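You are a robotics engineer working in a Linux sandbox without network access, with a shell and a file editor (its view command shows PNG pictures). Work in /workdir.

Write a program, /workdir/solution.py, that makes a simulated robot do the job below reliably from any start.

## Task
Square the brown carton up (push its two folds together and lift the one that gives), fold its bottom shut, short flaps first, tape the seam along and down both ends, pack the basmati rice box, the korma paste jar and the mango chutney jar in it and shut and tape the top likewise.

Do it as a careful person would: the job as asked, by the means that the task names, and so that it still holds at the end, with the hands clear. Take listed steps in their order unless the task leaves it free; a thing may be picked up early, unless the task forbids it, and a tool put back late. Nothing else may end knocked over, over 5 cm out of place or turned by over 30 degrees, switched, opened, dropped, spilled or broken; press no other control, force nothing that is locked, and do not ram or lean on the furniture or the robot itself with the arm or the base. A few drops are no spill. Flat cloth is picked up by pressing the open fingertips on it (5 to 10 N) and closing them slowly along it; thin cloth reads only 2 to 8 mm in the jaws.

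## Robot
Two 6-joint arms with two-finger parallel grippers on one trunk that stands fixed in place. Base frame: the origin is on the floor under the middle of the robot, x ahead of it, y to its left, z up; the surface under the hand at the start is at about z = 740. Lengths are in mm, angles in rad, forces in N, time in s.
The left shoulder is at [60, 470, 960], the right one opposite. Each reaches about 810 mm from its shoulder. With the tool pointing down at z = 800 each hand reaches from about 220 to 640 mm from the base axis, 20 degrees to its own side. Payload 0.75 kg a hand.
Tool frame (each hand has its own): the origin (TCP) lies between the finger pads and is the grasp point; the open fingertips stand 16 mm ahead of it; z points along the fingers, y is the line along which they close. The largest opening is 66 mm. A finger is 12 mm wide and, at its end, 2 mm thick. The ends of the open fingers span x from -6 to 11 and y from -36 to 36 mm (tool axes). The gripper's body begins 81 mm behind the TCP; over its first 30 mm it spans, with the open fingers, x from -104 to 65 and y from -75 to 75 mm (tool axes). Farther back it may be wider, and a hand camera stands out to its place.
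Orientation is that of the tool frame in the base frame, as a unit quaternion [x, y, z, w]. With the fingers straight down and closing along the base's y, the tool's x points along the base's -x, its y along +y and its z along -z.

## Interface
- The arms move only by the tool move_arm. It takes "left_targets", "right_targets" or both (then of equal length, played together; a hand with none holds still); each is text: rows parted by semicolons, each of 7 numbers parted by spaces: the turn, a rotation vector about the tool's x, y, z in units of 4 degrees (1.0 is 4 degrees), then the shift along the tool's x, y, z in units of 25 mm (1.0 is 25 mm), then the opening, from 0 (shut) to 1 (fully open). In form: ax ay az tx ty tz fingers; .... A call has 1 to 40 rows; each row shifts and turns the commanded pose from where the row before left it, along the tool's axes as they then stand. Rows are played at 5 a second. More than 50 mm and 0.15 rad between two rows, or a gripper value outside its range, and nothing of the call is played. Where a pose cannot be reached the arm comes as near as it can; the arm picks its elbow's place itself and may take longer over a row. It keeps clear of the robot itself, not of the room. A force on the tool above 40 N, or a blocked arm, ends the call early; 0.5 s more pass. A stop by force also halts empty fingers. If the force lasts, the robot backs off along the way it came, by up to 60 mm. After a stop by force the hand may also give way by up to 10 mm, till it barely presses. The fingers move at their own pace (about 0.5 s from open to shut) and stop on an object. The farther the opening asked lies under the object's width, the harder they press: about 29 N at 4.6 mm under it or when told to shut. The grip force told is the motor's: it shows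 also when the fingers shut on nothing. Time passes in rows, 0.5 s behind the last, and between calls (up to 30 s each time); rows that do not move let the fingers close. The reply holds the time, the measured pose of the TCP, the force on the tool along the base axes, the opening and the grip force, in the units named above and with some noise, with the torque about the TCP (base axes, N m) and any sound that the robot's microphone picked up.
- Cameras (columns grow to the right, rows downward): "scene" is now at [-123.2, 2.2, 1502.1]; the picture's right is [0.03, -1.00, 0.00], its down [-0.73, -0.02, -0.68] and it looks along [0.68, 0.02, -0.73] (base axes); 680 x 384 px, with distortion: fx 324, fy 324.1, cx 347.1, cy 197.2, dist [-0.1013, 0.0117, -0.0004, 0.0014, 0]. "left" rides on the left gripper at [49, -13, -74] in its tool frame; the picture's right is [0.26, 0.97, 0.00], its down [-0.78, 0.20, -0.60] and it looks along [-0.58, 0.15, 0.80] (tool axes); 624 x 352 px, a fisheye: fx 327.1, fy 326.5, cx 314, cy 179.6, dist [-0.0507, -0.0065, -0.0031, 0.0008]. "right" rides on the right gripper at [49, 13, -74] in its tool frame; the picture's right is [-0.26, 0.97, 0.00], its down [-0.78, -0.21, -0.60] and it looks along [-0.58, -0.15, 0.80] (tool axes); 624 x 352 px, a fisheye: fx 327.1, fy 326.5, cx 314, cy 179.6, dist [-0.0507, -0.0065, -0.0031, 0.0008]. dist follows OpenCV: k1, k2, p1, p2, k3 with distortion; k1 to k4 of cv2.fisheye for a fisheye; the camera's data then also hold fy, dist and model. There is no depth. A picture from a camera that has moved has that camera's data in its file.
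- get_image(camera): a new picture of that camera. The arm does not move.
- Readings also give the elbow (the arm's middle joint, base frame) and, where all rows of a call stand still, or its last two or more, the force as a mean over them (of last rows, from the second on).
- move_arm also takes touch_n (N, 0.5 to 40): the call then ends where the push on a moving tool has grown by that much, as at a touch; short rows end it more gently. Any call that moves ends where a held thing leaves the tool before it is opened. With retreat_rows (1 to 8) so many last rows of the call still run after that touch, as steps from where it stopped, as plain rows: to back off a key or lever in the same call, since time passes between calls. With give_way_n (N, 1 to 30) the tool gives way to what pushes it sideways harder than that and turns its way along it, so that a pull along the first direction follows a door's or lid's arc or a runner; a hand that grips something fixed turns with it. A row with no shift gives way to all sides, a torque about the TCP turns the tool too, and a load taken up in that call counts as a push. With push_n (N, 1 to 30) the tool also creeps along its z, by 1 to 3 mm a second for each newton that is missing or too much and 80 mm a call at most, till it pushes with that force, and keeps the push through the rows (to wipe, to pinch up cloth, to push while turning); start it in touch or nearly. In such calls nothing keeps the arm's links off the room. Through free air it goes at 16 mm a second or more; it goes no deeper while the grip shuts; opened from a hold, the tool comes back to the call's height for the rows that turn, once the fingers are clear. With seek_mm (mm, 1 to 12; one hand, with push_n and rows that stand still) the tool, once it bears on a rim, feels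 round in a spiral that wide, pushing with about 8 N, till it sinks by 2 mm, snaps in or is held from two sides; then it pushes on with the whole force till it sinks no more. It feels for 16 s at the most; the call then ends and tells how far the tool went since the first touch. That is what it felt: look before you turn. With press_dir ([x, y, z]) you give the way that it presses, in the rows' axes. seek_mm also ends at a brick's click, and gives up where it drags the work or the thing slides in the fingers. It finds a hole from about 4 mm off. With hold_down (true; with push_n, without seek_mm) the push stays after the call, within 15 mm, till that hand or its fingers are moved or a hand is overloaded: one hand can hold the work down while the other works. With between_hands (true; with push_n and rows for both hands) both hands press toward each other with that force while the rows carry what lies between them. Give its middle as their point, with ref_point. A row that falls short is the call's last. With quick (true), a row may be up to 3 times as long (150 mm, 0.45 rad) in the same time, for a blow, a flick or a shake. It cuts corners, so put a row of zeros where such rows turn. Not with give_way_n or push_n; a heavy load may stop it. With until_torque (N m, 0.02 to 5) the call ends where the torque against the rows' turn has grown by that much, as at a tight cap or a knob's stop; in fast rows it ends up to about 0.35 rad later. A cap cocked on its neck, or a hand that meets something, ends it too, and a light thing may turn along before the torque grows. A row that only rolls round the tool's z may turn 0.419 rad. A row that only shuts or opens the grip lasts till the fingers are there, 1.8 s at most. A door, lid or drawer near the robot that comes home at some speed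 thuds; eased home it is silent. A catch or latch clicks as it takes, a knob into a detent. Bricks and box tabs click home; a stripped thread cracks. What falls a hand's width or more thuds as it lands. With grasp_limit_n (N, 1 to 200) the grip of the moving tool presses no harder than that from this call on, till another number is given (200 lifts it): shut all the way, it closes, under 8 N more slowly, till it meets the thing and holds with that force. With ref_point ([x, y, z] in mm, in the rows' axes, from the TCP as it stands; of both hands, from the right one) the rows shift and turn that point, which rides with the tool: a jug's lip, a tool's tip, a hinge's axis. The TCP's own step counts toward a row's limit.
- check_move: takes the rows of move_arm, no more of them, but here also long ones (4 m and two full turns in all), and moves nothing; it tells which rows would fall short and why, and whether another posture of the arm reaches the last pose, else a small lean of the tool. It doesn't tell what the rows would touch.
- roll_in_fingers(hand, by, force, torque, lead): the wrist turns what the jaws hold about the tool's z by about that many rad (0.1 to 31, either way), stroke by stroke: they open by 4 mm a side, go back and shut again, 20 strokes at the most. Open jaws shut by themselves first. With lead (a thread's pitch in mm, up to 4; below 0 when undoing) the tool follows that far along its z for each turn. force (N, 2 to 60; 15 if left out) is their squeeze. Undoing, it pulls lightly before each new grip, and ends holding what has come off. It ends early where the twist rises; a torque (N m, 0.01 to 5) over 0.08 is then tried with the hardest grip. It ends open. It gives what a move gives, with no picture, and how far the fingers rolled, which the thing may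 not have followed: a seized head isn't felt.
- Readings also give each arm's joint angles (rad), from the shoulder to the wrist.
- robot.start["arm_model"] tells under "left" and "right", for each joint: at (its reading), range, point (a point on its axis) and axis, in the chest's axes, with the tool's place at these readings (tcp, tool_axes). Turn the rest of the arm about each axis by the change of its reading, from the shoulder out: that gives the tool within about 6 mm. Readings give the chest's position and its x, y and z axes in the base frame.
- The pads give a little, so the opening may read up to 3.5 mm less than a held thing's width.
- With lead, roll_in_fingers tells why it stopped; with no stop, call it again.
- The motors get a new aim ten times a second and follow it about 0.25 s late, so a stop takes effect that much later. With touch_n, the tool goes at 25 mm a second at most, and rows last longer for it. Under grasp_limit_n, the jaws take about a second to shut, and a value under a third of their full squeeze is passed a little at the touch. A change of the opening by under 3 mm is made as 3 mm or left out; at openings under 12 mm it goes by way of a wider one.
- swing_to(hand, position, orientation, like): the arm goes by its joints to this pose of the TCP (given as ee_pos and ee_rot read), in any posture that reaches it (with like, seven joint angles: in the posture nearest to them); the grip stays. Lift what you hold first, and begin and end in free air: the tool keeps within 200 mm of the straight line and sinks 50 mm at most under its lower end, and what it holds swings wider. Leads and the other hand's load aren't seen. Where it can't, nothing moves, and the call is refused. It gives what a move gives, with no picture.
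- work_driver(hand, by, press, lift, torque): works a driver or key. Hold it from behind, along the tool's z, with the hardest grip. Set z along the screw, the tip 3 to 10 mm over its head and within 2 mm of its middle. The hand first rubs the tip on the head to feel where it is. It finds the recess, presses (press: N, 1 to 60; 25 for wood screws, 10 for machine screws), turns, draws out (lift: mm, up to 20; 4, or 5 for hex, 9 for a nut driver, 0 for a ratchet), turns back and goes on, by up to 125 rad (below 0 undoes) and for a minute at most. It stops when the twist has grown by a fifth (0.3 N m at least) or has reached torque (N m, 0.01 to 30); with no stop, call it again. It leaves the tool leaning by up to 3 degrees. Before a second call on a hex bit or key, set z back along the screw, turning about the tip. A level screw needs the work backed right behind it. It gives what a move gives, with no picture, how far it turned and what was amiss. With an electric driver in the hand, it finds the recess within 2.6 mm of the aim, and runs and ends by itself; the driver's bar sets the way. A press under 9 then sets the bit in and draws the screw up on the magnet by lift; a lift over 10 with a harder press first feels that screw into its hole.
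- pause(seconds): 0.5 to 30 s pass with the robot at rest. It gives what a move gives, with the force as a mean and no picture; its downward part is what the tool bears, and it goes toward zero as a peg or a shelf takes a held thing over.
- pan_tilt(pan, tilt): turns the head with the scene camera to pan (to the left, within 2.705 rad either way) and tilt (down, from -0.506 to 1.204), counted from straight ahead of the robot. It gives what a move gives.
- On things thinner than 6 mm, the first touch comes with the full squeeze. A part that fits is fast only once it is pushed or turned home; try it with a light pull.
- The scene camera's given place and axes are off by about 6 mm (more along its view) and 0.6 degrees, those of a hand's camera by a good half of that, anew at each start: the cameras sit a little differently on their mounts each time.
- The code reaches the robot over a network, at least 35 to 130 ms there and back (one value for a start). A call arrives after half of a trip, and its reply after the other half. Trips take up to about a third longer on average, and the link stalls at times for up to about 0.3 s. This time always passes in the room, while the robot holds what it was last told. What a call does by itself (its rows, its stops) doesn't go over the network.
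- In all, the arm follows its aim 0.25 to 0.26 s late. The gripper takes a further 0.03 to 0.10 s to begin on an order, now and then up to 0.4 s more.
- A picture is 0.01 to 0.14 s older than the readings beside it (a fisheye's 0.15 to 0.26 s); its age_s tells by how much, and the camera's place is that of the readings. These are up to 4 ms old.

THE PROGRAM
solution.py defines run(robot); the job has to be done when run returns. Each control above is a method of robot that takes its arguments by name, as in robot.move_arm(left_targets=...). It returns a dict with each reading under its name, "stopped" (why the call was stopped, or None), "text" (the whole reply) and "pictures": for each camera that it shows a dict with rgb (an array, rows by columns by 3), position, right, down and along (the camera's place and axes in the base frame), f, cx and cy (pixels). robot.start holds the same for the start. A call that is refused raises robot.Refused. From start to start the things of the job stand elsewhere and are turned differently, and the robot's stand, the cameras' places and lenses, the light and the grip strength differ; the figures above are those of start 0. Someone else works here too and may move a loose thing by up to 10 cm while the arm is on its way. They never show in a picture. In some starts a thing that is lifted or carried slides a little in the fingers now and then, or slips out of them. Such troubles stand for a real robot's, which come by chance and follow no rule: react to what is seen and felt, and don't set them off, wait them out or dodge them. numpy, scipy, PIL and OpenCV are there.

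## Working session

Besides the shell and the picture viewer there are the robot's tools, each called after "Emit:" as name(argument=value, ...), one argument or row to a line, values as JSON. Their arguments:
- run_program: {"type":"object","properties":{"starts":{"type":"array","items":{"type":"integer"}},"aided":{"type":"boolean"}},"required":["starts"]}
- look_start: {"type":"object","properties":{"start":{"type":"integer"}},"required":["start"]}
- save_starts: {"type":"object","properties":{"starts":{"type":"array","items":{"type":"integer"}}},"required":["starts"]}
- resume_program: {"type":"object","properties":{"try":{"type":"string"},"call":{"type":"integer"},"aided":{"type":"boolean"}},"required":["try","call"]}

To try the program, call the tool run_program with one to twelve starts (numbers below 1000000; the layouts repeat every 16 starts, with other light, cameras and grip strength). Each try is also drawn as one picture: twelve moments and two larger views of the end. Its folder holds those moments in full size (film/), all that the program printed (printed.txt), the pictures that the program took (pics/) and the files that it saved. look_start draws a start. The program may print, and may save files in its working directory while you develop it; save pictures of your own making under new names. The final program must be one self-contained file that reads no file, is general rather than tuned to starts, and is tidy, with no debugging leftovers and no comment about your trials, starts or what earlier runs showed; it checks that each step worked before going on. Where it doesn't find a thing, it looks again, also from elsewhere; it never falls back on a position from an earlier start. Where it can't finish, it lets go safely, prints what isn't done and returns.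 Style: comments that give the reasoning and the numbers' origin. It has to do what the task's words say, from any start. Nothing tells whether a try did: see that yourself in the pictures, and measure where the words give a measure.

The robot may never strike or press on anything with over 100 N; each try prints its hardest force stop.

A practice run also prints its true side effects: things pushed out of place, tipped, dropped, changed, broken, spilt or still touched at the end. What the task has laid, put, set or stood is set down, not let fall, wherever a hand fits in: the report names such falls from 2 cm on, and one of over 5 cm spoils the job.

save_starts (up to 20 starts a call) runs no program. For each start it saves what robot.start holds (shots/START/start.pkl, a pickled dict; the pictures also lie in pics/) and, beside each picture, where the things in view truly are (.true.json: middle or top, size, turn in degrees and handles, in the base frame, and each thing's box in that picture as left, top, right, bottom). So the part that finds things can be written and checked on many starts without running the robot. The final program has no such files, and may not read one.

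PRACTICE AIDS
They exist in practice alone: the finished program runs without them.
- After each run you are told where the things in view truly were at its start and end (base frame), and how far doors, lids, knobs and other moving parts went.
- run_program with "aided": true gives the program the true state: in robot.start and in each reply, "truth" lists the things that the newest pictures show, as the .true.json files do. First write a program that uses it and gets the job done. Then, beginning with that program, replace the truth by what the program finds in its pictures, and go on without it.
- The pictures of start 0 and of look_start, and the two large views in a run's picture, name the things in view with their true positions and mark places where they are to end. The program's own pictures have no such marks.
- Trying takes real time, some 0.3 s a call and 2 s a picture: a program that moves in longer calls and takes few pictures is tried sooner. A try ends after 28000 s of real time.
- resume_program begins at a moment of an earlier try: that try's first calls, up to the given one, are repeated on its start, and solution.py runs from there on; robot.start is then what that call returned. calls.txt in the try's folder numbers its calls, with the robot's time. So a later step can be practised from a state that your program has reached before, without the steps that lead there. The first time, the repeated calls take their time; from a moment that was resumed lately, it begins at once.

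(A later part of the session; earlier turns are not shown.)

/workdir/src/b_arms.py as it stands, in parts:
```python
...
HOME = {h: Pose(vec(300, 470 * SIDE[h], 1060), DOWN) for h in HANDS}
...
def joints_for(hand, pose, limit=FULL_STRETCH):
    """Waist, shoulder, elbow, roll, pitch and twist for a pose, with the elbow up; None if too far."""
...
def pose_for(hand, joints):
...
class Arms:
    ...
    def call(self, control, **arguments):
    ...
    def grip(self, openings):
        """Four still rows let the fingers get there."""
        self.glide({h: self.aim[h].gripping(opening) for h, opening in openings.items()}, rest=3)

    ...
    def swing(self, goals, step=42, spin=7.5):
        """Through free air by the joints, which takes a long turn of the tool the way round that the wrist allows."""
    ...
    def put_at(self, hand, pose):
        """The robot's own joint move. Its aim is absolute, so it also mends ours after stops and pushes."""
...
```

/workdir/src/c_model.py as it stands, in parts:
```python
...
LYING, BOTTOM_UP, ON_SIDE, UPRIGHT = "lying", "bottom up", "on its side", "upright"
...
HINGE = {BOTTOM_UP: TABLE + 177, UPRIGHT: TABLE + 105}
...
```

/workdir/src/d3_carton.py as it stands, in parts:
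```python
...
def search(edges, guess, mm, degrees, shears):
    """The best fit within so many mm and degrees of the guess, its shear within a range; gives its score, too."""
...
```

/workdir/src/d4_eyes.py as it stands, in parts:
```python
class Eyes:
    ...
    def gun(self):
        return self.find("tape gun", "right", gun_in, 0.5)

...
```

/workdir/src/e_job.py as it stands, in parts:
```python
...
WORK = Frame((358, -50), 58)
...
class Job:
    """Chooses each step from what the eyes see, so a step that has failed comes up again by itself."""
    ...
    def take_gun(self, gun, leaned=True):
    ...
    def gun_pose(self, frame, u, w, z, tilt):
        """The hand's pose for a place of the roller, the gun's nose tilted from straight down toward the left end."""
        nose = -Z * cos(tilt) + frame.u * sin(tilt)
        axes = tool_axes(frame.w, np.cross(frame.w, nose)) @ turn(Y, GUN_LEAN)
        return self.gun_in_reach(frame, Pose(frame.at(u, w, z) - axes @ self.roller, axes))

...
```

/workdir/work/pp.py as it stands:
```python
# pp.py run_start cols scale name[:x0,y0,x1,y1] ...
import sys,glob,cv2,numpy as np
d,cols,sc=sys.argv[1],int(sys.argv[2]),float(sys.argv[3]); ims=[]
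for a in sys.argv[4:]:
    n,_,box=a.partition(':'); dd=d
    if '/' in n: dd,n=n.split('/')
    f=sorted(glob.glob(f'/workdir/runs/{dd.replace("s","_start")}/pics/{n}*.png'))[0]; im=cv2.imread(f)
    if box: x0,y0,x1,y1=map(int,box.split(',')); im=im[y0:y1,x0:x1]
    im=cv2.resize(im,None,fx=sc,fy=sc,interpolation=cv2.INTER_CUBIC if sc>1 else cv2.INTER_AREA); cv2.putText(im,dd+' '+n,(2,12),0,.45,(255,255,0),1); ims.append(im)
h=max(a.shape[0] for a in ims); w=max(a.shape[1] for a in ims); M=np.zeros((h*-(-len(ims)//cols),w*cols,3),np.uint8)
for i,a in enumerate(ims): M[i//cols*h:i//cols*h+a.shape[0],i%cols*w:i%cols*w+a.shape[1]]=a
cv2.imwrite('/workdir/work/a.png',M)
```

```bash
cd /workdir && python3 work/pp.py 158s119 2 1 489 492 158s121/653 158s121/655 && sed -n 1,75p src/d2_things.py && sed -n 188,267p src/d2_things.py && sed -n 28,43p src/c_model.py
```

```text
# Colours as log(red / green) and log(green / blue), which shade leaves alone. Taken against the
# table's, they hardly depend on the light either. Each is given by its middle and its spread.
GOLD = ((0.15, 0.55), (0.17, 0.33))
CHUTNEY = ((0.45, 0.22), (0.2, 0.27))
BLUE = ((-0.45, -0.95), (0.5, 0.5))
COOL = ((-0.4, -0.8), (0.6, 0.66))
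RED = ((0.9, -0.05), (0.5, 0.3))
ORANGE = ((0.33, 0.6), (0.2, 0.35))


def tints(view):
    """Each pixel's colour against the table's, which is the commonest one in the picture's brighter part."""
    red, green, blue = np.moveaxis(np.log(blurred(view.rgb, 0.6) + 10), -1, 0)
    tint = np.dstack([red - green, green - blue])
    near = bright = tint[red >= np.percentile(red, 60)]
    for _ in range(3):
        misses = (abs(bright - np.median(near, 0)) / (0.1, 0.15)).max(-1)
        near = bright[misses <= max(1, misses.min())]
    return tint - np.median(near, 0)


def coloured(tint, colour):
    """1 where a picture has the colour, fading to 0 beyond the colour's spread."""
    middle, spread = colour
    return np.float32(np.clip(0.5 + 2 * (1 - np.linalg.norm((tint - middle) / spread, axis=-1)), 0, 1))


def lid_coloured(view, tint):
    """A lid is gold, but for patches that mirror a lamp: those are nearly white, and much brighter than the table."""
    gold, green = coloured(tint, GOLD), view.rgb[..., 1]
    glare = np.clip((green - np.maximum(205, 1.25 * blurred(green, 20))) / 15, 0, 1)
    return np.maximum(gold, np.minimum(glare, 4 * blurred(gold, 4)))


def arc(radius, z, start=0, end=360, count=24, middle=(0, 0)):
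    """Points (u, w, z) round a circle, counted from the direction w."""
    angles = start + (np.arange(count) + 0.5) * (end - start) / count
    return np.column_stack([middle[0] + radius * sin(angles), middle[1] + radius * cos(angles), np.full(count, z)])


def patch(us, ws, zs):
    return np.stack(np.meshgrid(us, ws, zs), -1).reshape(-1, 3)


def turned(points, places):
    """Points or directions (u, w, z) in the axes of each of some places, which are rows of x, y, psi and rise."""
    c, s, zero = cos(places[:, 2]), sin(places[:, 2]), np.zeros(len(places))
    return np.float32(points) @ np.float32([[-s, c, zero], [c, s, zero], [zero, zero, zero + 1]]).transpose(2, 0, 1)


def placed(points, places):
    return turned(points, places) + np.float32(places[:, None, (0, 1, 3)])


def shows(view, image, points, places):
    """For each place, the mean of an image over the points."""
    return view.sample(image, placed(points, places)).mean(-1)


def lattice(middle, halves, counts):
    axes = [np.linspace(-half, half, 2 * count + 1) if half else [0] for half, count in zip(halves, counts)]
    return np.stack(np.meshgrid(*axes), -1).reshape(-1, len(halves)) + middle


def climb(score, options, halves, rounds=4):
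    """The best of some rows of numbers, made better on ever finer lattices; gives its score, too."""
    for k in range(rounds + 1):
        scores = score(options)
        best = options[scores.argmax()]
        options = lattice(best, np.array(halves) / 2 ** k, [2] * len(best))
    return scores.max(), best


    fit, (x, y, yaw, _) = climb(score, lattice((*near[:2], 0, 0), (66, 66, 180, 0), (13, 13, 18, 0)), (4, 4, 8, 0))
    return fit, Good(vec(x, y, 0), yaw)


def gun_in(view):
    """The tape gun as it lies: a red hub in an orange roll, and a red handle. Gives a score of up to 1, too."""
    tint = tints(view)
    red, orange = coloured(tint, RED), coloured(tint, ORANGE)
    top = TABLE + 55

    def roll(places, middle=(0, 0)):
        return (shows(view, red, arc(32, top, middle=middle), places) + shows(view, orange, arc(46, top, middle=middle), places)) / 2

    _, hub = climb(roll, lattice((480, -400, 0, 0), (300, 400, 0, 0), (40, 50, 0, 0)), (6, 6, 0, 0), 2)
    along = np.linspace(*HANDLE_W, 12)[1:-1]

    def whole(places):
        return (roll(places, ROLL) + shows(view, red, patch(HANDLE_U + vec(-6, 6), along, HANDLE_TOP - 8), places)
                - shows(view, red, patch(HANDLE_U + vec(-24, 24), along, HANDLE_TOP - 16), places)) / 2

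    turns = [(*Frame(hub, psi).at(-ROLL[0], -ROLL[1], 0)[:2], psi, 0) for psi in range(-180, 180, 3)]
    fit, (x, y, psi, _) = climb(whole, np.array(turns), (3, 3, 2, 0), 2)
    return fit, Frame((x, y), psi)


def handle_in(view, gun):
    """The gun's frame from the outline of its red handle, seen from close above. Gives a score of up to 1, too."""
    red = blurred(coloured(tints(view), RED), 1.5)
    front = HANDLE_W[1]
    inner, outer = (np.vstack([patch(HANDLE_U + vec(-1, 1) * (HANDLE_HALF + more), np.linspace(front - 80, front - 6, 12), HANDLE_TOP - 3),
                               patch(HANDLE_U + np.linspace(-6, 6, 12), front + more, HANDLE_TOP - 3)]) for more in (-1.5, 1.5))
    fit, (x, y, psi, _) = climb(lambda places: shows(view, red, inner, places) - shows(view, red, outer, places),
                                lattice((*gun.c[:2], gun.psi, 0), (44, 44, 16, 0), (22, 22, 8, 0)), (2, 2, 2, 6))
    return fit, Frame((x, y), psi)


def roller_in(view, axes, roller, along):
    """The held gun's roller: a small black end beside the foot of a band of tape. Gives a score of about 1, too.

    Between the flat pads the gun can slide along itself, by so many mm at most, and swing along the roller's axle.
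    """
    tape = coloured(tints(view), ORANGE)
    dark = np.minimum(cv2.morphologyEx(np.log(view.rgb[..., 0] + 20), cv2.MORPH_BLACKHAT, np.ones((9, 9))), 1.2)
    band = np.linspace(-18, 18, 5)
    parts = ((dark, np.vstack([arc(7, 27, count=8), arc(3, 27, count=4)])), (-0.5 * dark, arc(12, 41, count=8)),
             (0.3 * tape, patch(0, (-6, 2, 8), band)), (-0.3 * tape, patch(0, (18, 22), band)))

    def score(shifts):
        return sum(view.sample(image, roller + points @ axes.T + (shifts @ axes.T[1:])[:, None]).mean(-1)
                   for image, points in parts) - ((shifts / (5 * along, 70)) ** 2).sum(1)

    fit, best = climb(score, lattice((0, 0), (along, 40), (along // 2, 20)), (2, 2), 2)
    return fit, roller + best @ axes.T[1:]


def room_in(view, name, goods):
    """A function that tells how far points on the table are from anything but bare pine and the good of that name."""
    step, (x0, y0) = 3, (120, -60)
    x, y = np.mgrid[x0:760:step, y0:640:step]
    table = np.dstack([x, y, np.full(x.shape, TABLE)])
    tint = view.sample(tints(view), table)
    bright = view.sample(np.log(blurred(view.rgb[..., 1], 0.6) + 10), table)
    # Wooden things have the table's colour, but unlike its grain, their edges also run away from the robot.
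    edgy = abs(cv2.Sobel(blurred(bright, 1), cv2.CV_32F, 1, 0, scale=1 / 8))
    # Where the light is too much for the camera, pine looks pale, too.
    pale = (tint.sum(-1) < -0.3) & (view.sample(view.rgb[..., 0], table) < 245)
    taken = (tint.sum(-1) > 0.33) | pale | (edgy > 0.055) | (bright < np.median(bright) - 1)
    # The red candles stand in a holder of pine, which reaches some 25 mm beyond them.
    taken |= ndimage.binary_dilation(coloured(tint, RED) > 0.5, iterations=8)
    own = np.vstack([arc(JAR_RADIUS + 9, z) + middle for middle in discs(name, *goods[name]) for z in (TABLE, GOOD_TOP)])
    hidden = cv2.convexHull(np.int32((view.onto(own, TABLE * Z, Z)[:, 1::-1] - (y0, x0)) / step))
    taken = ndimage.binary_opening(cv2.fillConvexPoly(np.uint8(taken), hidden, 0), np.ones((2, 2)))
    # In the shade, the rice box's white side has the table's colour.
    for other in set(goods) - {name}:
        for middle in discs(other, *goods[other]):
            taken |= np.hypot(x - middle[0], y - middle[1]) < JAR_RADIUS + 2
    # Knots in the wood are smaller than 400 square mm.
    labels, _ = ndimage.label(taken, np.ones((3, 3)))
    room = step * ndimage.distance_transform_edt(~taken | (np.bincount(labels.ravel())[labels] * step ** 2 < 400))
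    return lambda points: read_off(room, (points[:, 1::-1] - (y0, x0)) / step)


def discs(name, middle, yaw):
    """Middles of the jar-sized discs that cover a thing: the rice box counts as three in a row."""
    return [middle + along * heading(yaw) for along in ((-32, 0, 32) if name == RICE else (0,))]


# The tape gun lies on its side; in its frame, w runs from the handle toward the roller.
HANDLE_U, HANDLE_W, HANDLE_HALF, HANDLE_TOP = -17, (-156, -30), 11, TABLE + 44
ROLL = (10, 38)                                # (u, w) of the roll's axle
# The right hand holds the handle with its fingers leaned toward the roller, which is then here in the tool's axes.
GUN_LEAN = 45
ROLLER, ROLLER_AXLE, ROLLER_RADIUS = turn(Y, -GUN_LEAN) @ vec(186, 35, 12), turn(Y, -GUN_LEAN) @ Z, 13
SAG = 4                                        # the gun's nose droops by this angle, so it is gripped as much the other way
TWIST = 7                                      # pressed on a wall, the gun twists in the jaws by this angle
TAPE_DOWN = 52                                 # the roller's way down each end; the tape reaches some 15 mm farther
```

View /workdir/work/a.png

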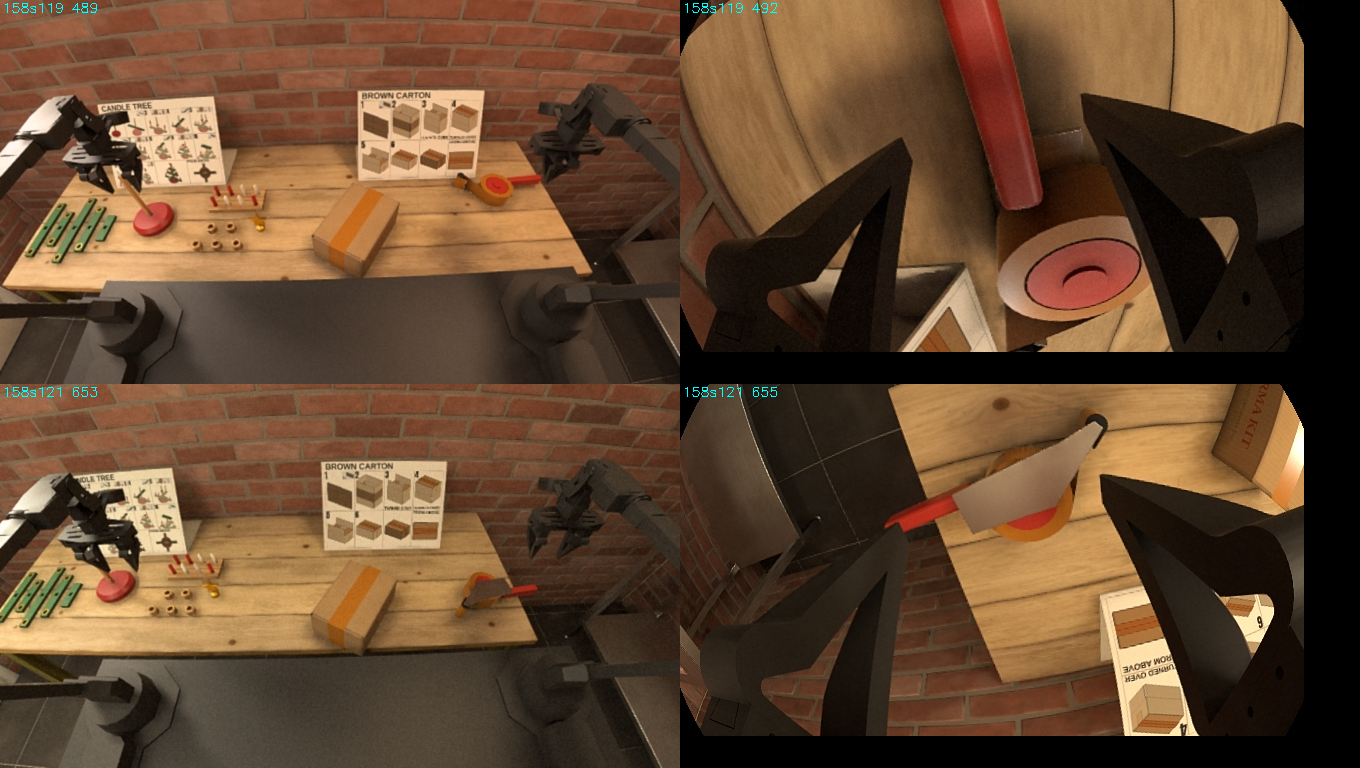

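```bash
cd /workdir && for s in 118 119 121; do echo == $s; grep -n "left the tool" runs/158_start$s/calls.txt | cut -c1-220; done; sed -n 466,480p runs/158_start119/calls.txt | cut -c1-160
cat > work/gslips.py <<'E'
import re,glob,sys
N=int(sys.argv[1]); n=0
for f in sorted(glob.glob('runs/*/log.txt'),key=lambda f:int(f.split('/')[1].split('_')[0])):
    r=f.split('/')[1]
    if int(r.split('_')[0])<N: continue
    t=open(f).read(); n+=len(re.findall(r'== \d+ tape ',t))
    for m in re.finditer(r'!! \[(\d+)\] stopped in row (\d+) \(right hand\): the held thing left.*?:: (.*)',t):
        if 'gun' not in m[3] and 'tape' not in m[3]: continue
        pre=t[:m.start()]
        pos=re.findall(r'\[(?:%s|%d)\] .*?(r \[[^\]]*\]).*?(w[\d.]+|\|)'%(m[1],int(m[1])-1),t)
        end=re.search(r'!! END.*',t)
        print(r,len(re.findall(r'== \d+ tape ',pre)),'<'.join(x.strip().split(':')[0] for x in m[3].split('<')[1:]),m[2],pos, end[0][:50] if end else 'ok')
print(n)
E
python3 work/gslips.py 120
```

```text
== 118
== 119
== 121
466 1008.2 s move_arm
467 1010.5 s move_arm
468 1010.6 s get_image
469 1011.6 s move_arm
470 1015.1 s move_arm
471 1015.9 s swing_to
472 1018.1 s swing_to
473 1018.2 s get_image
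474 1018.6 s get_image
475 1022.3 s move_arm
476 1024.7 s move_arm
477 1024.8 s get_image
478 1025.8 s move_arm
479 1029.5 s move_arm
480 1030.2 s swing_to
130_start46 2 swing<put_gun_back<tape 36 [('r [ 418 -450  989]', 'w0.0')] ok
148_start79 2 glide<shift<take_gun<tape 14 [('r [ 518 -619  763]', 'w21.9'), ('r [ 517 -618  909]', 'w0.0')] ok
148_start76 2 swing<put_gun_back<tape 35 [('r [ 440 -512  986]', 'w0.0')] !! END [567] GiveUp('patience') :: count:2292
153_start85 1 swing<put_gun_back<tape 40 [('r [ 478 -477  983]', 'w0.0')] ok
157_start112 2 glide<put_gun_back<tape 7 [('r [ 401 -539  961]', 'w21.8'), ('r [ 401 -541  889]', 'w0.0')] ok
175
```

```bash
cd /workdir && cat bld; ls dev vis; wc -l dev/*.py; sed -n 1,200p dev/over.py | cut -c1-170
```

```text
#!/usr/bin/env python3
# bld [stop=step] [patience=N] [last=N] [loud=step:level,...] [from=run@call] [x=extra.py] [final]
import sys,glob,os,py_compile
a=dict(x.split('=',1) if '=' in x else (x,1) for x in sys.argv[1:])
src=''.join(open(f).read() for f in sorted(glob.glob('/workdir/src/*.py')))
if 'final' not in a:
    res=None
    if 'from' in a:
        res=[(os.path.basename(sorted(glob.glob(f'/workdir/runs/{r}*'))[0]),int(c)) for r,c in (x.split('@') for x in a['from'].split(','))]
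    loud={k:int(v) for k,v in (x.split(':') for x in a.get('loud','').split(',') if x)}
    src+=f"\nRESUME={res!r}; STOP={a.get('stop')!r}; PATIENCE={int(a.get('patience',3))}; LAST={int(a.get('last',99))}; LOUD={loud!r}\n"+open('/workdir/dev/over.py').read()
    if 'x' in a: src+=open(a['x']).read()
open('/workdir/solution.py','w').write(src); py_compile.compile('/workdir/solution.py',doraise=True)
dev:
e.py
geo.py
lib.py
lib0.py
over.py
steps.py
x1.py
x_cal.py
x_film.py
x_open.py
x_split.py

vis:
cal0.py
cal1.py
cal2.py
cal3.py
cal4.py
cal5.py
cal6.py
cal7.py
cal8.py
cal9.py
edge1.py
ev.py
far.py
fe.py
fe2.py
fe3.py
fe4.py
ff.py
fm.py
fm2.py
fm3.py
hd.py
hd2.py
lib.py
park.py
r1.py
r2.py
r3.py
r4.py
rice.py
rice2.py
rol10.py
rol11.py
rol9.py
seam.py
t1.py
t2.py
t3.py
t4.py
t5.py
t6.py
t7.py
t8.py
t9.py
ta1.py
tint.py
tp1.py
tp2.py
tp3.py
tp4.py
up1.py
   23 dev/e.py
  100 dev/geo.py
  110 dev/lib.py
   98 dev/lib0.py
  157 dev/over.py
  262 dev/steps.py
   14 dev/x1.py
   29 dev/x_cal.py
    8 dev/x_film.py
   25 dev/x_open.py
   10 dev/x_split.py
  836 total

# ---------------- development overlay ----------------
import os, pickle, sys, traceback, time
np.set_printoptions(precision=1, suppress=True, linewidth=220)
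TRUTH = {}; FRESH = set(); N = [0]
def _short(n): return n.replace('brown carton ', '')
_call = Arms.call
def call(self, control, **k):
    N[0] += 1
    try: r = _call(self, control, **k)
    except Setback:
        N[0] -= 1; raise
    if control in ('get_image', 'move_arm') and r.get('truth'): FRESH.clear()
    for t in r.get('truth', []):
        TRUTH[_short(t['name'])] = t
        if control in ('get_image', 'move_arm'): FRESH.add(_short(t['name']))
    for l in r['text'].split('\n'):
        if not l.startswith(('time', 'left_', 'right_', 'chest', 'head pan', 'taken', 'stops so far', 'left joints allow', 'right joints allow', 'heard: rip')) or 'snap' 
    if control == 'get_image':
        c = k['camera']; os.makedirs('p', exist_ok=True); p = r['pictures'][c]
        pickle.dump((p, r.get('truth'), {a: v for a, v in self.reply.items() if a not in ('pictures', 'truth')}, dict(NOTE)), open(f'p/{N[0]:03d}{c[0]}.pkl', 'wb'))
    elif VERBOSE[0] and control in ('move_arm', 'swing_to'):
        hs = [h for h in HANDS if h + '_targets' in k or k.get('hand') == h]
        print(f'  [{N[0]}]', *[f'{h[0]} {self.measured(h).p.round().astype(int)} e{(self.measured(h).p - self.aim[h].p).round().astype(int)} F{self.force(h).round().astyp
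        if VERBOSE[0] > 1:
            if VERBOSE[0] == 2 and 'tape' in LOUD and not (JOB[0].gun_rest and self.measured('right').p[1] > -300): return r
            NOTE.clear(); NOTE['what'] = 'film'; self.call('get_image', camera='scene')
            if JOB[0].gun_rest: print('        ', gun_brief(self, r))
            for c in ('right', 'left')[:VERBOSE[0] - 2]: self.call('get_image', camera=c)
    return r
Arms.call = call
VERBOSE = [0]; NOTE = {}
WALLS = ('left', 'right', 'front', 'back')
def angles(all=False):
    return ' '.join(''.join(w[0] for w in k.split()) + f"={TRUTH[k]['now']:.0f}" for k in sorted(FRESH) if 'now' in TRUTH[k] and 1.5 < abs(TRUTH[k]['now']) and (k == "lef
def gun_brief(a, r):
    j = JOB[0]; f = j.carton.frame; top = vec(0, 0, HINGE.get(j.carton.stance, 0) + 2); m = a.measured('right')
    return f'est {(j.roller_at(f) - top).round().astype(int)}' + (f' true {(f.local(true_roller(TRUTH, m.axes)) - top).round().astype(int)}' if 'red tape gun' in FRESH el
def brief():
    try: c = true_carton(TRUTH, FRESH, JOB[0].carton)
    except Exception: c = None
    return (f"({c.frame.c[0]:.0f},{c.frame.c[1]:.0f}) {wrap(c.frame.psi):.0f} t{NOTE['tilt']:.0f} " if c else '') + angles()
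def true_carton(T, fresh, guess=None):
    sh = next((f(T[k]['now']) for k, f in (('left wall', lambda a: a), ('right wall', lambda a: a), ('back wall', lambda a: 180 - a)) if k in fresh and 'now' in T[k]), T[
    d = vec(-sin(sh), -cos(sh), 0)
    mid = {'front': -76.75 * d, 'back': 76.75 * d, 'left': 111.75 * Y, 'right': -111.75 * Y}
    if sh < 60:
        o = -75 * d; n = vec(-cos(sh), sin(sh), 0); e = 3.5 * X
        mid = {'front': o, 'back': -o - e, 'left': 110 * Y - e, 'right': -110 * Y}
    A, B = [], []
    for s in WALLS:
        k = 'brown carton' if s == 'front' else s + ' wall'
        if k in fresh: A.append(mid[s]); B.append(T[k]['centre'])
        for end, z in (('bottom', -1), ('top', 1)):
            k = f'{s} {end} flap'
            if k in fresh: A.append(mid[s] + z * Z * (51 if s in ('front', 'back') else 47)); B.append(T[k]['pivot'])
    if 'brown carton' in fresh and 'inside' in fresh:
        C = vec(*T['brown carton']['centre']); y = heading(T['brown carton']['yaw']); y = y * np.sign(y @ (guess.frame.u if guess else Y))
        A += [mid['front'] + vec(-76.5, 0, -45), mid['front'] + 100 * Y]; B += [T['inside']['top'], C + 100 * y]
    if len(A) < 3: return None
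    A, B = np.array(A), np.array(B, float); R = Rotation.align_vectors(B - B.mean(0), A - A.mean(0))[0].as_matrix(); c = B.mean(0) - R @ A.mean(0)
    st = max(((LYING, -R[2, 0]), (ON_SIDE, R[2, 0]), (UPRIGHT, R[2, 2]), (BOTTOM_UP, -R[2, 2]), ('end', abs(R[2, 1]))), key=lambda x: x[1])
    if st[0] == LYING: c = c + R @ mid['front']
    flaps = tuple(T[k]['now'] if k in T else (guess.flaps[i] if guess else 0) for i, k in enumerate(f'{s} {e} flap' for e in ('bottom', 'top') for s in WALLS))
    out = Carton(st[0], Frame(c, bearing(R[:, 1]) - 90), sh, flaps); NOTE['tilt'] = np.degrees(np.arccos(min(1, st[1]))); NOTE['z'] = c[2]
    return out
def tell(c): return f'{c.stance} {c.frame.c[:2]} psi {wrap(c.frame.psi):.1f} sh {c.shear:.0f} flaps {np.round(c.flaps).astype(int)}'
TNAME = {RICE: 'basmati rice box', KORMA: 'korma paste jar', MANGO: 'mango chutney jar'}
def true_gun(T):
    g = T['red tape gun']; return Frame(g['centre'], g['yaw'])
def true_roller(T, axes):
    g = T['red tape gun']; C = vec(*g['centre']); e = unit(C - g['handles'][0]); up = -(axes @ turn(Y, -GUN_LEAN))[:, 2]
    gz = unit(up - e * (e @ up)); gx = turn(gz, -10.36) @ e
    return C + 138 * gx - 55 * np.cross(gz, gx)
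def after(cls, name, report, what=None):
    old = getattr(cls, name)
    def new(s, *a, **k):
        NOTE.clear(); NOTE.update(what=what or name, args=plain(a)); t = time.process_time()
        r = old(s, *a, **k)
        try: print(f'   [{N[0]}] {name} {time.process_time() - t:.1f}s:', report(r, *a, **k))
        except Exception as x: print(f'   [{N[0]}] {name}: (no report: {x!r})')
        return r
    new.__name__ = name; setattr(cls, name, new)
def plain(o):
    if type(o).__name__ in ('Pose', 'Carton', 'Good'): return {'_t': type(o).__name__, 'a': plain(tuple(o))}
    if isinstance(o, Frame): return {'_t': 'Frame', 'a': (o.c, o.psi)}
    if type(o) in (list, tuple): return type(o)(map(plain, o))
    if type(o) is dict: return {k: plain(v) for k, v in o.items()}
    return o
def r_carton(c, guess, *a):
    t = true_carton(TRUTH, FRESH, guess) if TRUTH else None
    if t is None: return tell(c)
    pickle.dump((t.stance, t.frame.c, t.frame.psi, t.shear, t.flaps, NOTE['tilt'], NOTE['z']), open(f'p/{N[0]:03d}.true', 'wb'))
    d = t.frame.local(c.frame.c)[:2]; dpsi = wrap(c.frame.psi - t.frame.psi); bad = norm(d) > 12 or abs(dpsi) > 4 or abs(c.shear - t.shear) > 8 or c.stance != t.stance
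    return f"{tell(c)} | err {d} {dpsi:.1f} true {t.stance if t.stance != c.stance else ''} sh {t.shear:.0f} {np.round(t.flaps).astype(int)} tilt {NOTE['tilt']:.0f}" + ('
def r_good(n, g):
    t = TRUTH.get(TNAME[n]); return f'{n[0]} {g.p} {g.yaw:.0f}' + (f" err {(g.p - t['centre'])[:2]} {wrap(g.yaw - t['yaw'], 180) if n == RICE else 0:.0f} z {t['centre'][2
def r_gun(g, *a):
    t = true_gun(TRUTH) if 'red tape gun' in TRUTH else None
    return f'{g.c[:2]} {g.psi:.0f}' + (f' err {(g.c - t.c)[:2]} {wrap(g.psi - t.psi):.0f}' if t else '')
def r_roller(r, guess, *a):
    m = JOB[0].arms.measured('right'); G = turn(Y, GUN_LEAN); f = JOB[0].carton.frame
    return f'{G @ r} guess {G @ guess} at {f.local(m.p + m.axes @ r)}' + (f' true {f.local(true_roller(TRUTH, m.axes))}' if 'red tape gun' in FRESH else '')
after(Eyes, 'calibrate', lambda r, c: ' '.join(map(str, [*JOB[0].arms.offsets.values(), *JOB[0].eyes.mounts.values()])), 'calib')
after(Eyes, 'carton', r_carton); after(Eyes, 'carton_by_hands', r_carton); after(Eyes, 'carton_under_hand', lambda r, h, c: c.frame.local(r.c)[:2])
after(Eyes, 'goods', lambda r, *a: ' | '.join(r_good(n, g) for n, g in r.items()))
after(Eyes, 'good_under_hand', lambda r, n, g: r_good(n, r), 'good'); after(Eyes, 'room', lambda *a: '')
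after(Eyes, 'gun', r_gun); after(Eyes, 'gun_under_hand', r_gun, 'gun hover'); after(Eyes, 'roller', r_roller); after(Eyes, 'tape_on', lambda r, c: r)
_find = Eyes.find
def find(s, what, hand, detect, least, view=None):
    def told(v):
        r = detect(v); print(f'      {what} score {r[0]:.2f}' + (' LOW' if r[0] < least else '')); return r
    return _find(s, what, hand, told, least, view)
Eyes.find = find
import warnings; warnings.simplefilter("ignore")
JOB = []
def save(job):
    os.makedirs('state', exist_ok=True); a = job.arms
    pickle.dump(plain(dict(job={k: v for k, v in vars(job).items() if k not in ('arms', 'eyes')}, aim=a.aim, cal=(a.offsets, job.eyes.mounts), i=STEP[0], T=TRUTH,
                           reply={k: v for k, v in a.reply.items() if k != 'pictures'})), open(f'state/{N[0]}.pkl', 'wb')); STEP[1] = N[0]
STEP = [0, 0]
class Enough(Exception): pass
_to_do, _count, _back = Job.to_do, Job.count, Job.stand_back
def to_do(s): save(s); print(f'-- @{N[0]}'); return _to_do(s)
def count(s, name):
    if name != 'setback':
        STEP[0] += 1
        if name == STOP or STEP[0] > LAST: raise Enough
        VERBOSE[0] = LOUD.get(name, 1); print(f'== {STEP[0]} {name} @{STEP[1]} t={s.arms.reply["time"]:.0f} real {time.time() - T0:.0f}')
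    elif s.tries[name] >= PATIENCE: raise GiveUp('patience')
    return _count(s, name)
def where(): return ' < '.join(f'{f.name}:{f.lineno}' for f in traceback.extract_tb(sys.exc_info()[2])[::-1] if f.name not in ('new', 'call', 'go_on', 'work', 'run', 'fin
def stand_back(s):
    print(f'!! [{N[0]}] {sys.exc_info()[1]} :: {where()}')
    NOTE.clear(); NOTE['what'] = 'film'; s.arms.call('get_image', camera='scene'); _back(s)
Job.to_do, Job.count, Job.stand_back = to_do, count, stand_back
def revive(o):
    if isinstance(o, dict): return globals()[o['_t']](*map(revive, o['a'])) if '_t' in o else {k: revive(v) for k, v in o.items()}
    if type(o) in (list, tuple): return type(o)(map(revive, o))
    return o
def run(robot):
    old = sys.stdout; sys.stdout = open('log.txt', 'w', buffering=1)
    job = Job(robot); JOB.append(job)
    try:
        if RESUME:
            st, n = min(((revive(pickle.load(open(f'/workdir/runs/{r}/state/{c}.pkl', 'rb'))), c) for r, c in RESUME), key=lambda x: abs(x[0]['reply']['time'] - robot.sta
            vars(job).update(st['job']); job.arms.aim = st['aim']; job.arms.offsets, job.eyes.mounts = st['cal']; STEP[0] = st['i']; TRUTH.update(st['T']); N[0] = n; job.
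            job.tries = Counter(job.tries); job.tries['setback'] = 0; job.go_on(lost=True)
        else: job.work()
        print('== done @', N[0], f'real {time.time() - T0:.0f}')
    except Enough: print('== enough @', N[0])
    except Exception as x:
        print(f'!! END [{N[0]}] {x!r} :: {where()}')
        try: NOTE['what'] = 'film'; job.arms.call('get_image', camera='scene')
        except Exception: pass
    sys.stdout = old
T0 = time.time()
```

```bash
cd /workdir && cat vis/lib.py | cut -c1-200; sed -n 1,60p src/d1_camera.py; cat runs/158_start121/pics/655_right.json | cut -c1-600; cat vis/hd2.py | cut -c1-200
```

```text
import glob,pickle,sys,os,time
for f in sorted(glob.glob('/workdir/src/[a-d]*.py')): exec(compile(open(f).read(),f,'exec'))
np.set_printoptions(precision=1,suppress=True,linewidth=200)
def load(f): return pickle.load(open(f,'rb'))
def shots(what,pat='1*',cam='*'):
    for f in sorted(glob.glob(f'/workdir/runs/{pat}/p/*{cam}.pkl')):
        d=load(f)
        if len(d)<4: continue
        p,t,r,n=d
        if n.get('what')==what: yield f,p,{x['name']:x for x in t or []},r,n
def tag(f): return f.split('/')[-3].replace('_start','s')+'/'+f.split('/')[-1][:-4]
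def meas(r,h): return Pose(vec(*r[h+'_ee_pos']),Rotation.from_quat(r[h+'_ee_rot']).as_matrix())
def grid(ims,cols,out='/workdir/work/a.png'):
    h=max(a.shape[0] for a in ims); w=max(a.shape[1] for a in ims); rows=-(-len(ims)//cols); M=np.zeros((h*rows,w*cols,3),np.uint8)
    for i,a in enumerate(ims):
        a=np.clip(a,0,255); a=a if a.ndim==3 else np.dstack([a]*3)
        M[i//cols*h:i//cols*h+a.shape[0],i%cols*w:i%cols*w+a.shape[1]]=a
    cv2.imwrite(out,M[...,::-1])
def label(a,t):
    a=np.ascontiguousarray(np.clip(a,0,255).astype(np.uint8)); cv2.putText(a,t,(2,11),0,.4,(0,255,255),1); return a
def first_truth(run,name):
    for f in sorted(glob.glob(f'{run}/p/*.pkl')):
        for x in load(f)[1] or []:
            if x['name']==name: return x
from functools import lru_cache
@lru_cache(None)
def cal_of(run):
    S=sorted(glob.glob(f'{run}/state/*.pkl'),key=lambda s:-int(os.path.basename(s)[:-4]))
    s=load(S[0]) if S else {}
    if 'cal' in s: return s['cal']
    return {h:np.zeros(6) for h in HANDS},{**{h:np.zeros(6) for h in HANDS},'scene':np.r_[0,0,0,np.degrees(Rotation.from_matrix(s.get('mend',np.eye(3))).as_rotvec())]}
def view_of(f,p=None,scale=1):
    d=load(f); cam={'l':'left','r':'right','s':'scene'}[f[-5]]; v=View(d[0],scale)
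    v.eye,v.axes=true_camera(Shot(cam,v,None if cam=='scene' else meas(d[2],cam)),*cal_of(f.split('/p/')[0]))
    return v
def true_hand(f,h): return bent(h,meas(load(f)[2],h),cal_of(f.split('/p/')[0])[0][h])
def draw(v,c,img=None,col=(0,255,0),k=3):
    P,T,W=outline(c,v.eye,6); f=c.frame; px=v.pixels(f.c+P[:,:1]*f.u+P[:,1:2]*f.w+P[:,2:]*Z)
    if img is None: img=cv2.resize(np.uint8(v.rgb),None,fx=k,fy=k,interpolation=cv2.INTER_CUBIC)
    for x,y in np.int32((px+.5)*k): cv2.circle(img,(x,y),1,col,-1)
    return img,px.mean(0)*k
def crop(img,c,w=400,h=330): return cv2.getRectSubPix(img,(w,h),(float(c[0]),float(c[1])))
def revive(o):
    if isinstance(o, dict): return globals()[o['_t']](*map(revive, o['a'])) if '_t' in o else {k: revive(v) for k, v in o.items()}
    if type(o) in (list, tuple): return type(o)(map(revive, o))
    return o

# ------------------------------------------------------------------------------------------------
# Pictures
# ------------------------------------------------------------------------------------------------

class View:
    """A picture with its camera's geometry."""

    def __init__(self, picture, scale=1):
        self.rgb = cv2.resize(np.float32(picture["rgb"]), None, fx=scale, fy=scale, interpolation=cv2.INTER_AREA)
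        self.eye = vec(*picture["position"])
        a, _, b = np.linalg.svd(np.column_stack([picture["right"], picture["down"], picture["along"]]))
        self.axes = a @ b
        self.focal = scale * vec(picture["f"], picture["fy"])
        self.middle = scale * (vec(picture["cx"], picture["cy"]) + 0.5) - 0.5
        self.dist, self.fisheye = vec(*picture["dist"]), picture["model"] == "fisheye"

    def pixels(self, points):
        x, y, z = np.moveaxis((points - self.eye) @ self.axes, -1, 0)
        k = self.dist
        if self.fisheye:
            r = np.hypot(x, y) + 1e-9
            t = np.arctan2(r, z)
            scale = t * np.polyval([*k[::-1], 1], t * t) / r
            return np.stack([x * scale, y * scale], -1) * self.focal + self.middle
        x, y = x / z, y / z
        r2 = x * x + y * y
        scale = 1 + r2 * (k[0] + r2 * (k[1] + r2 * k[4]))
        return np.stack([x * scale + 2 * k[2] * x * y + k[3] * (r2 + 2 * x * x),
                         y * scale + k[2] * (r2 + 2 * y * y) + 2 * k[3] * x * y], -1) * self.focal + self.middle

    def rays(self, pixels):
        matrix = np.vstack([np.column_stack([np.diag(self.focal), self.middle]), Z])
        undistort = cv2.fisheye.undistortPoints if self.fisheye else cv2.undistortPoints
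        flat = undistort(np.asarray(pixels, float).reshape(-1, 1, 2), matrix, self.dist).reshape(np.shape(pixels))
        return np.concatenate([flat, np.ones_like(flat[..., :1])], -1) @ self.axes.T

    def onto(self, points, origin, normal):
        """The points, moved along their lines of sight into a plane."""
        rays = points - self.eye
        return self.eye + rays * ((origin - self.eye) @ normal / (rays @ normal))[..., None]

    def sample(self, image, points):
        """An image of the picture's size, read off where the points appear; 0 outside it."""
        return read_off(image, self.pixels(points))


def read_off(image, pixels):
    flat = np.float32(pixels).reshape(-1, 2)
    rows = np.pad(flat, ((0, -len(flat) % 1024), (0, 0))).reshape(-1, 1024, 2)
    values = cv2.remap(np.float32(image), rows, None, cv2.INTER_LINEAR).reshape(-1, *image.shape[2:])
    return values[:len(flat)].reshape(*pixels.shape[:-1], *image.shape[2:])


def blurred(image, sigma):
    return cv2.GaussianBlur(np.float32(image), (0, 0), sigma)


class Edges:
    """A picture's edges as a field of doubled angles, which tells an edge's direction but not its sign or strength."""
{"position": [254.9, -455.3, 1130.6], "right": [0.2505, 0.9681, -0.0099], "down": [0.7767, -0.1949, 0.5988], "along": [0.5778, -0.1577, -0.8008], "f": 327.1, "cx": 314.0, "cy": 179.6, "fy": 326.5, "dist": [-0.0507, -0.0065, -0.0031, 0.0008], "model": "fisheye", "age_s": 0.18}
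exec(open('/workdir/vis/lib.py').read())
ims=[]
for f,p,T,r,n in shots('gun hover','1*','r'):
    if tag(f) not in sys.argv[1:]: continue
    t=T.get('red tape gun'); g=revive(n['args'])[0]; v=View(p)
    s,h=handle_in(v,g); tr=Frame(t['centre'],t['yaw']); a=np.uint8(v.rgb).copy()
    for fr,col in ((tr,(0,255,0)),(h,(0,255,255))):
        P=np.vstack([patch(HANDLE_U+vec(-1,1)*HANDLE_HALF,np.linspace(*HANDLE_W,20),HANDLE_TOP-3),patch(HANDLE_U+np.linspace(-11,11,8),HANDLE_W[1],HANDLE_TOP-3),arc(52,TABLE+55,middle=ROLL,count=40)])
        for x,y in np.int32(v.pixels(np.array([fr.at(*q) for q in P]))): cv2.circle(a,(x,y),1,col,-1)
    ims.append(label(a,tag(f)))
grid(ims,2)
```

```bash
cd /workdir && cat > dev/x_drop.py <<'E'

RNG = np.random.default_rng(int(time.time() * 1000) % 2**31)
def drop_gun(s):
    a = s.arms; s.tries.clear(); s.tries['calibrate'] = 2
    s.take_gun(s.eyes.gun())
    q0, q1 = joints_for('right', a.aim['right']), joints_for('right', s.gun_pose(WORK, -175, -60, HINGE[UPRIGHT] + 22, 25))
    t = RNG.choice([0.02, 0.1, 0.2, 0.3, 0.4, 0.55])
    a.swing({'right': pose_for('right', q0 + (q1 - q0) * t)}, step=25, spin=6)
    with suppress(Setback): a.grip({'right': 1})
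    s.gun_rest = None; a.put_at('right', HOME['right'])
    NOTE.clear(); NOTE['what'] = 'dropped'; a.call('get_image', camera='scene'); a.call('get_image', camera='right')
    g = TRUTH['red tape gun']; print('DROP', t, g['centre'], g['yaw'], g['handles'], g.get('tilt'), 'red tape gun' in FRESH)
def next_step(s):
    if not s.arms.offsets['left'].any() and s.tries['calibrate'] < 2: return s.calibrate
    return s.tidy_gun if s.gun_moved else s.drop_gun
Job.drop_gun, Job.next_step = drop_gun, next_step
_look = Job.look
Job.look = lambda s, lost=False: _look(s, lost) if not s.arms.offsets['left'].any() else None
E
./bld x=dev/x_drop.py last=30 patience=2
```

```text
(no output)
```

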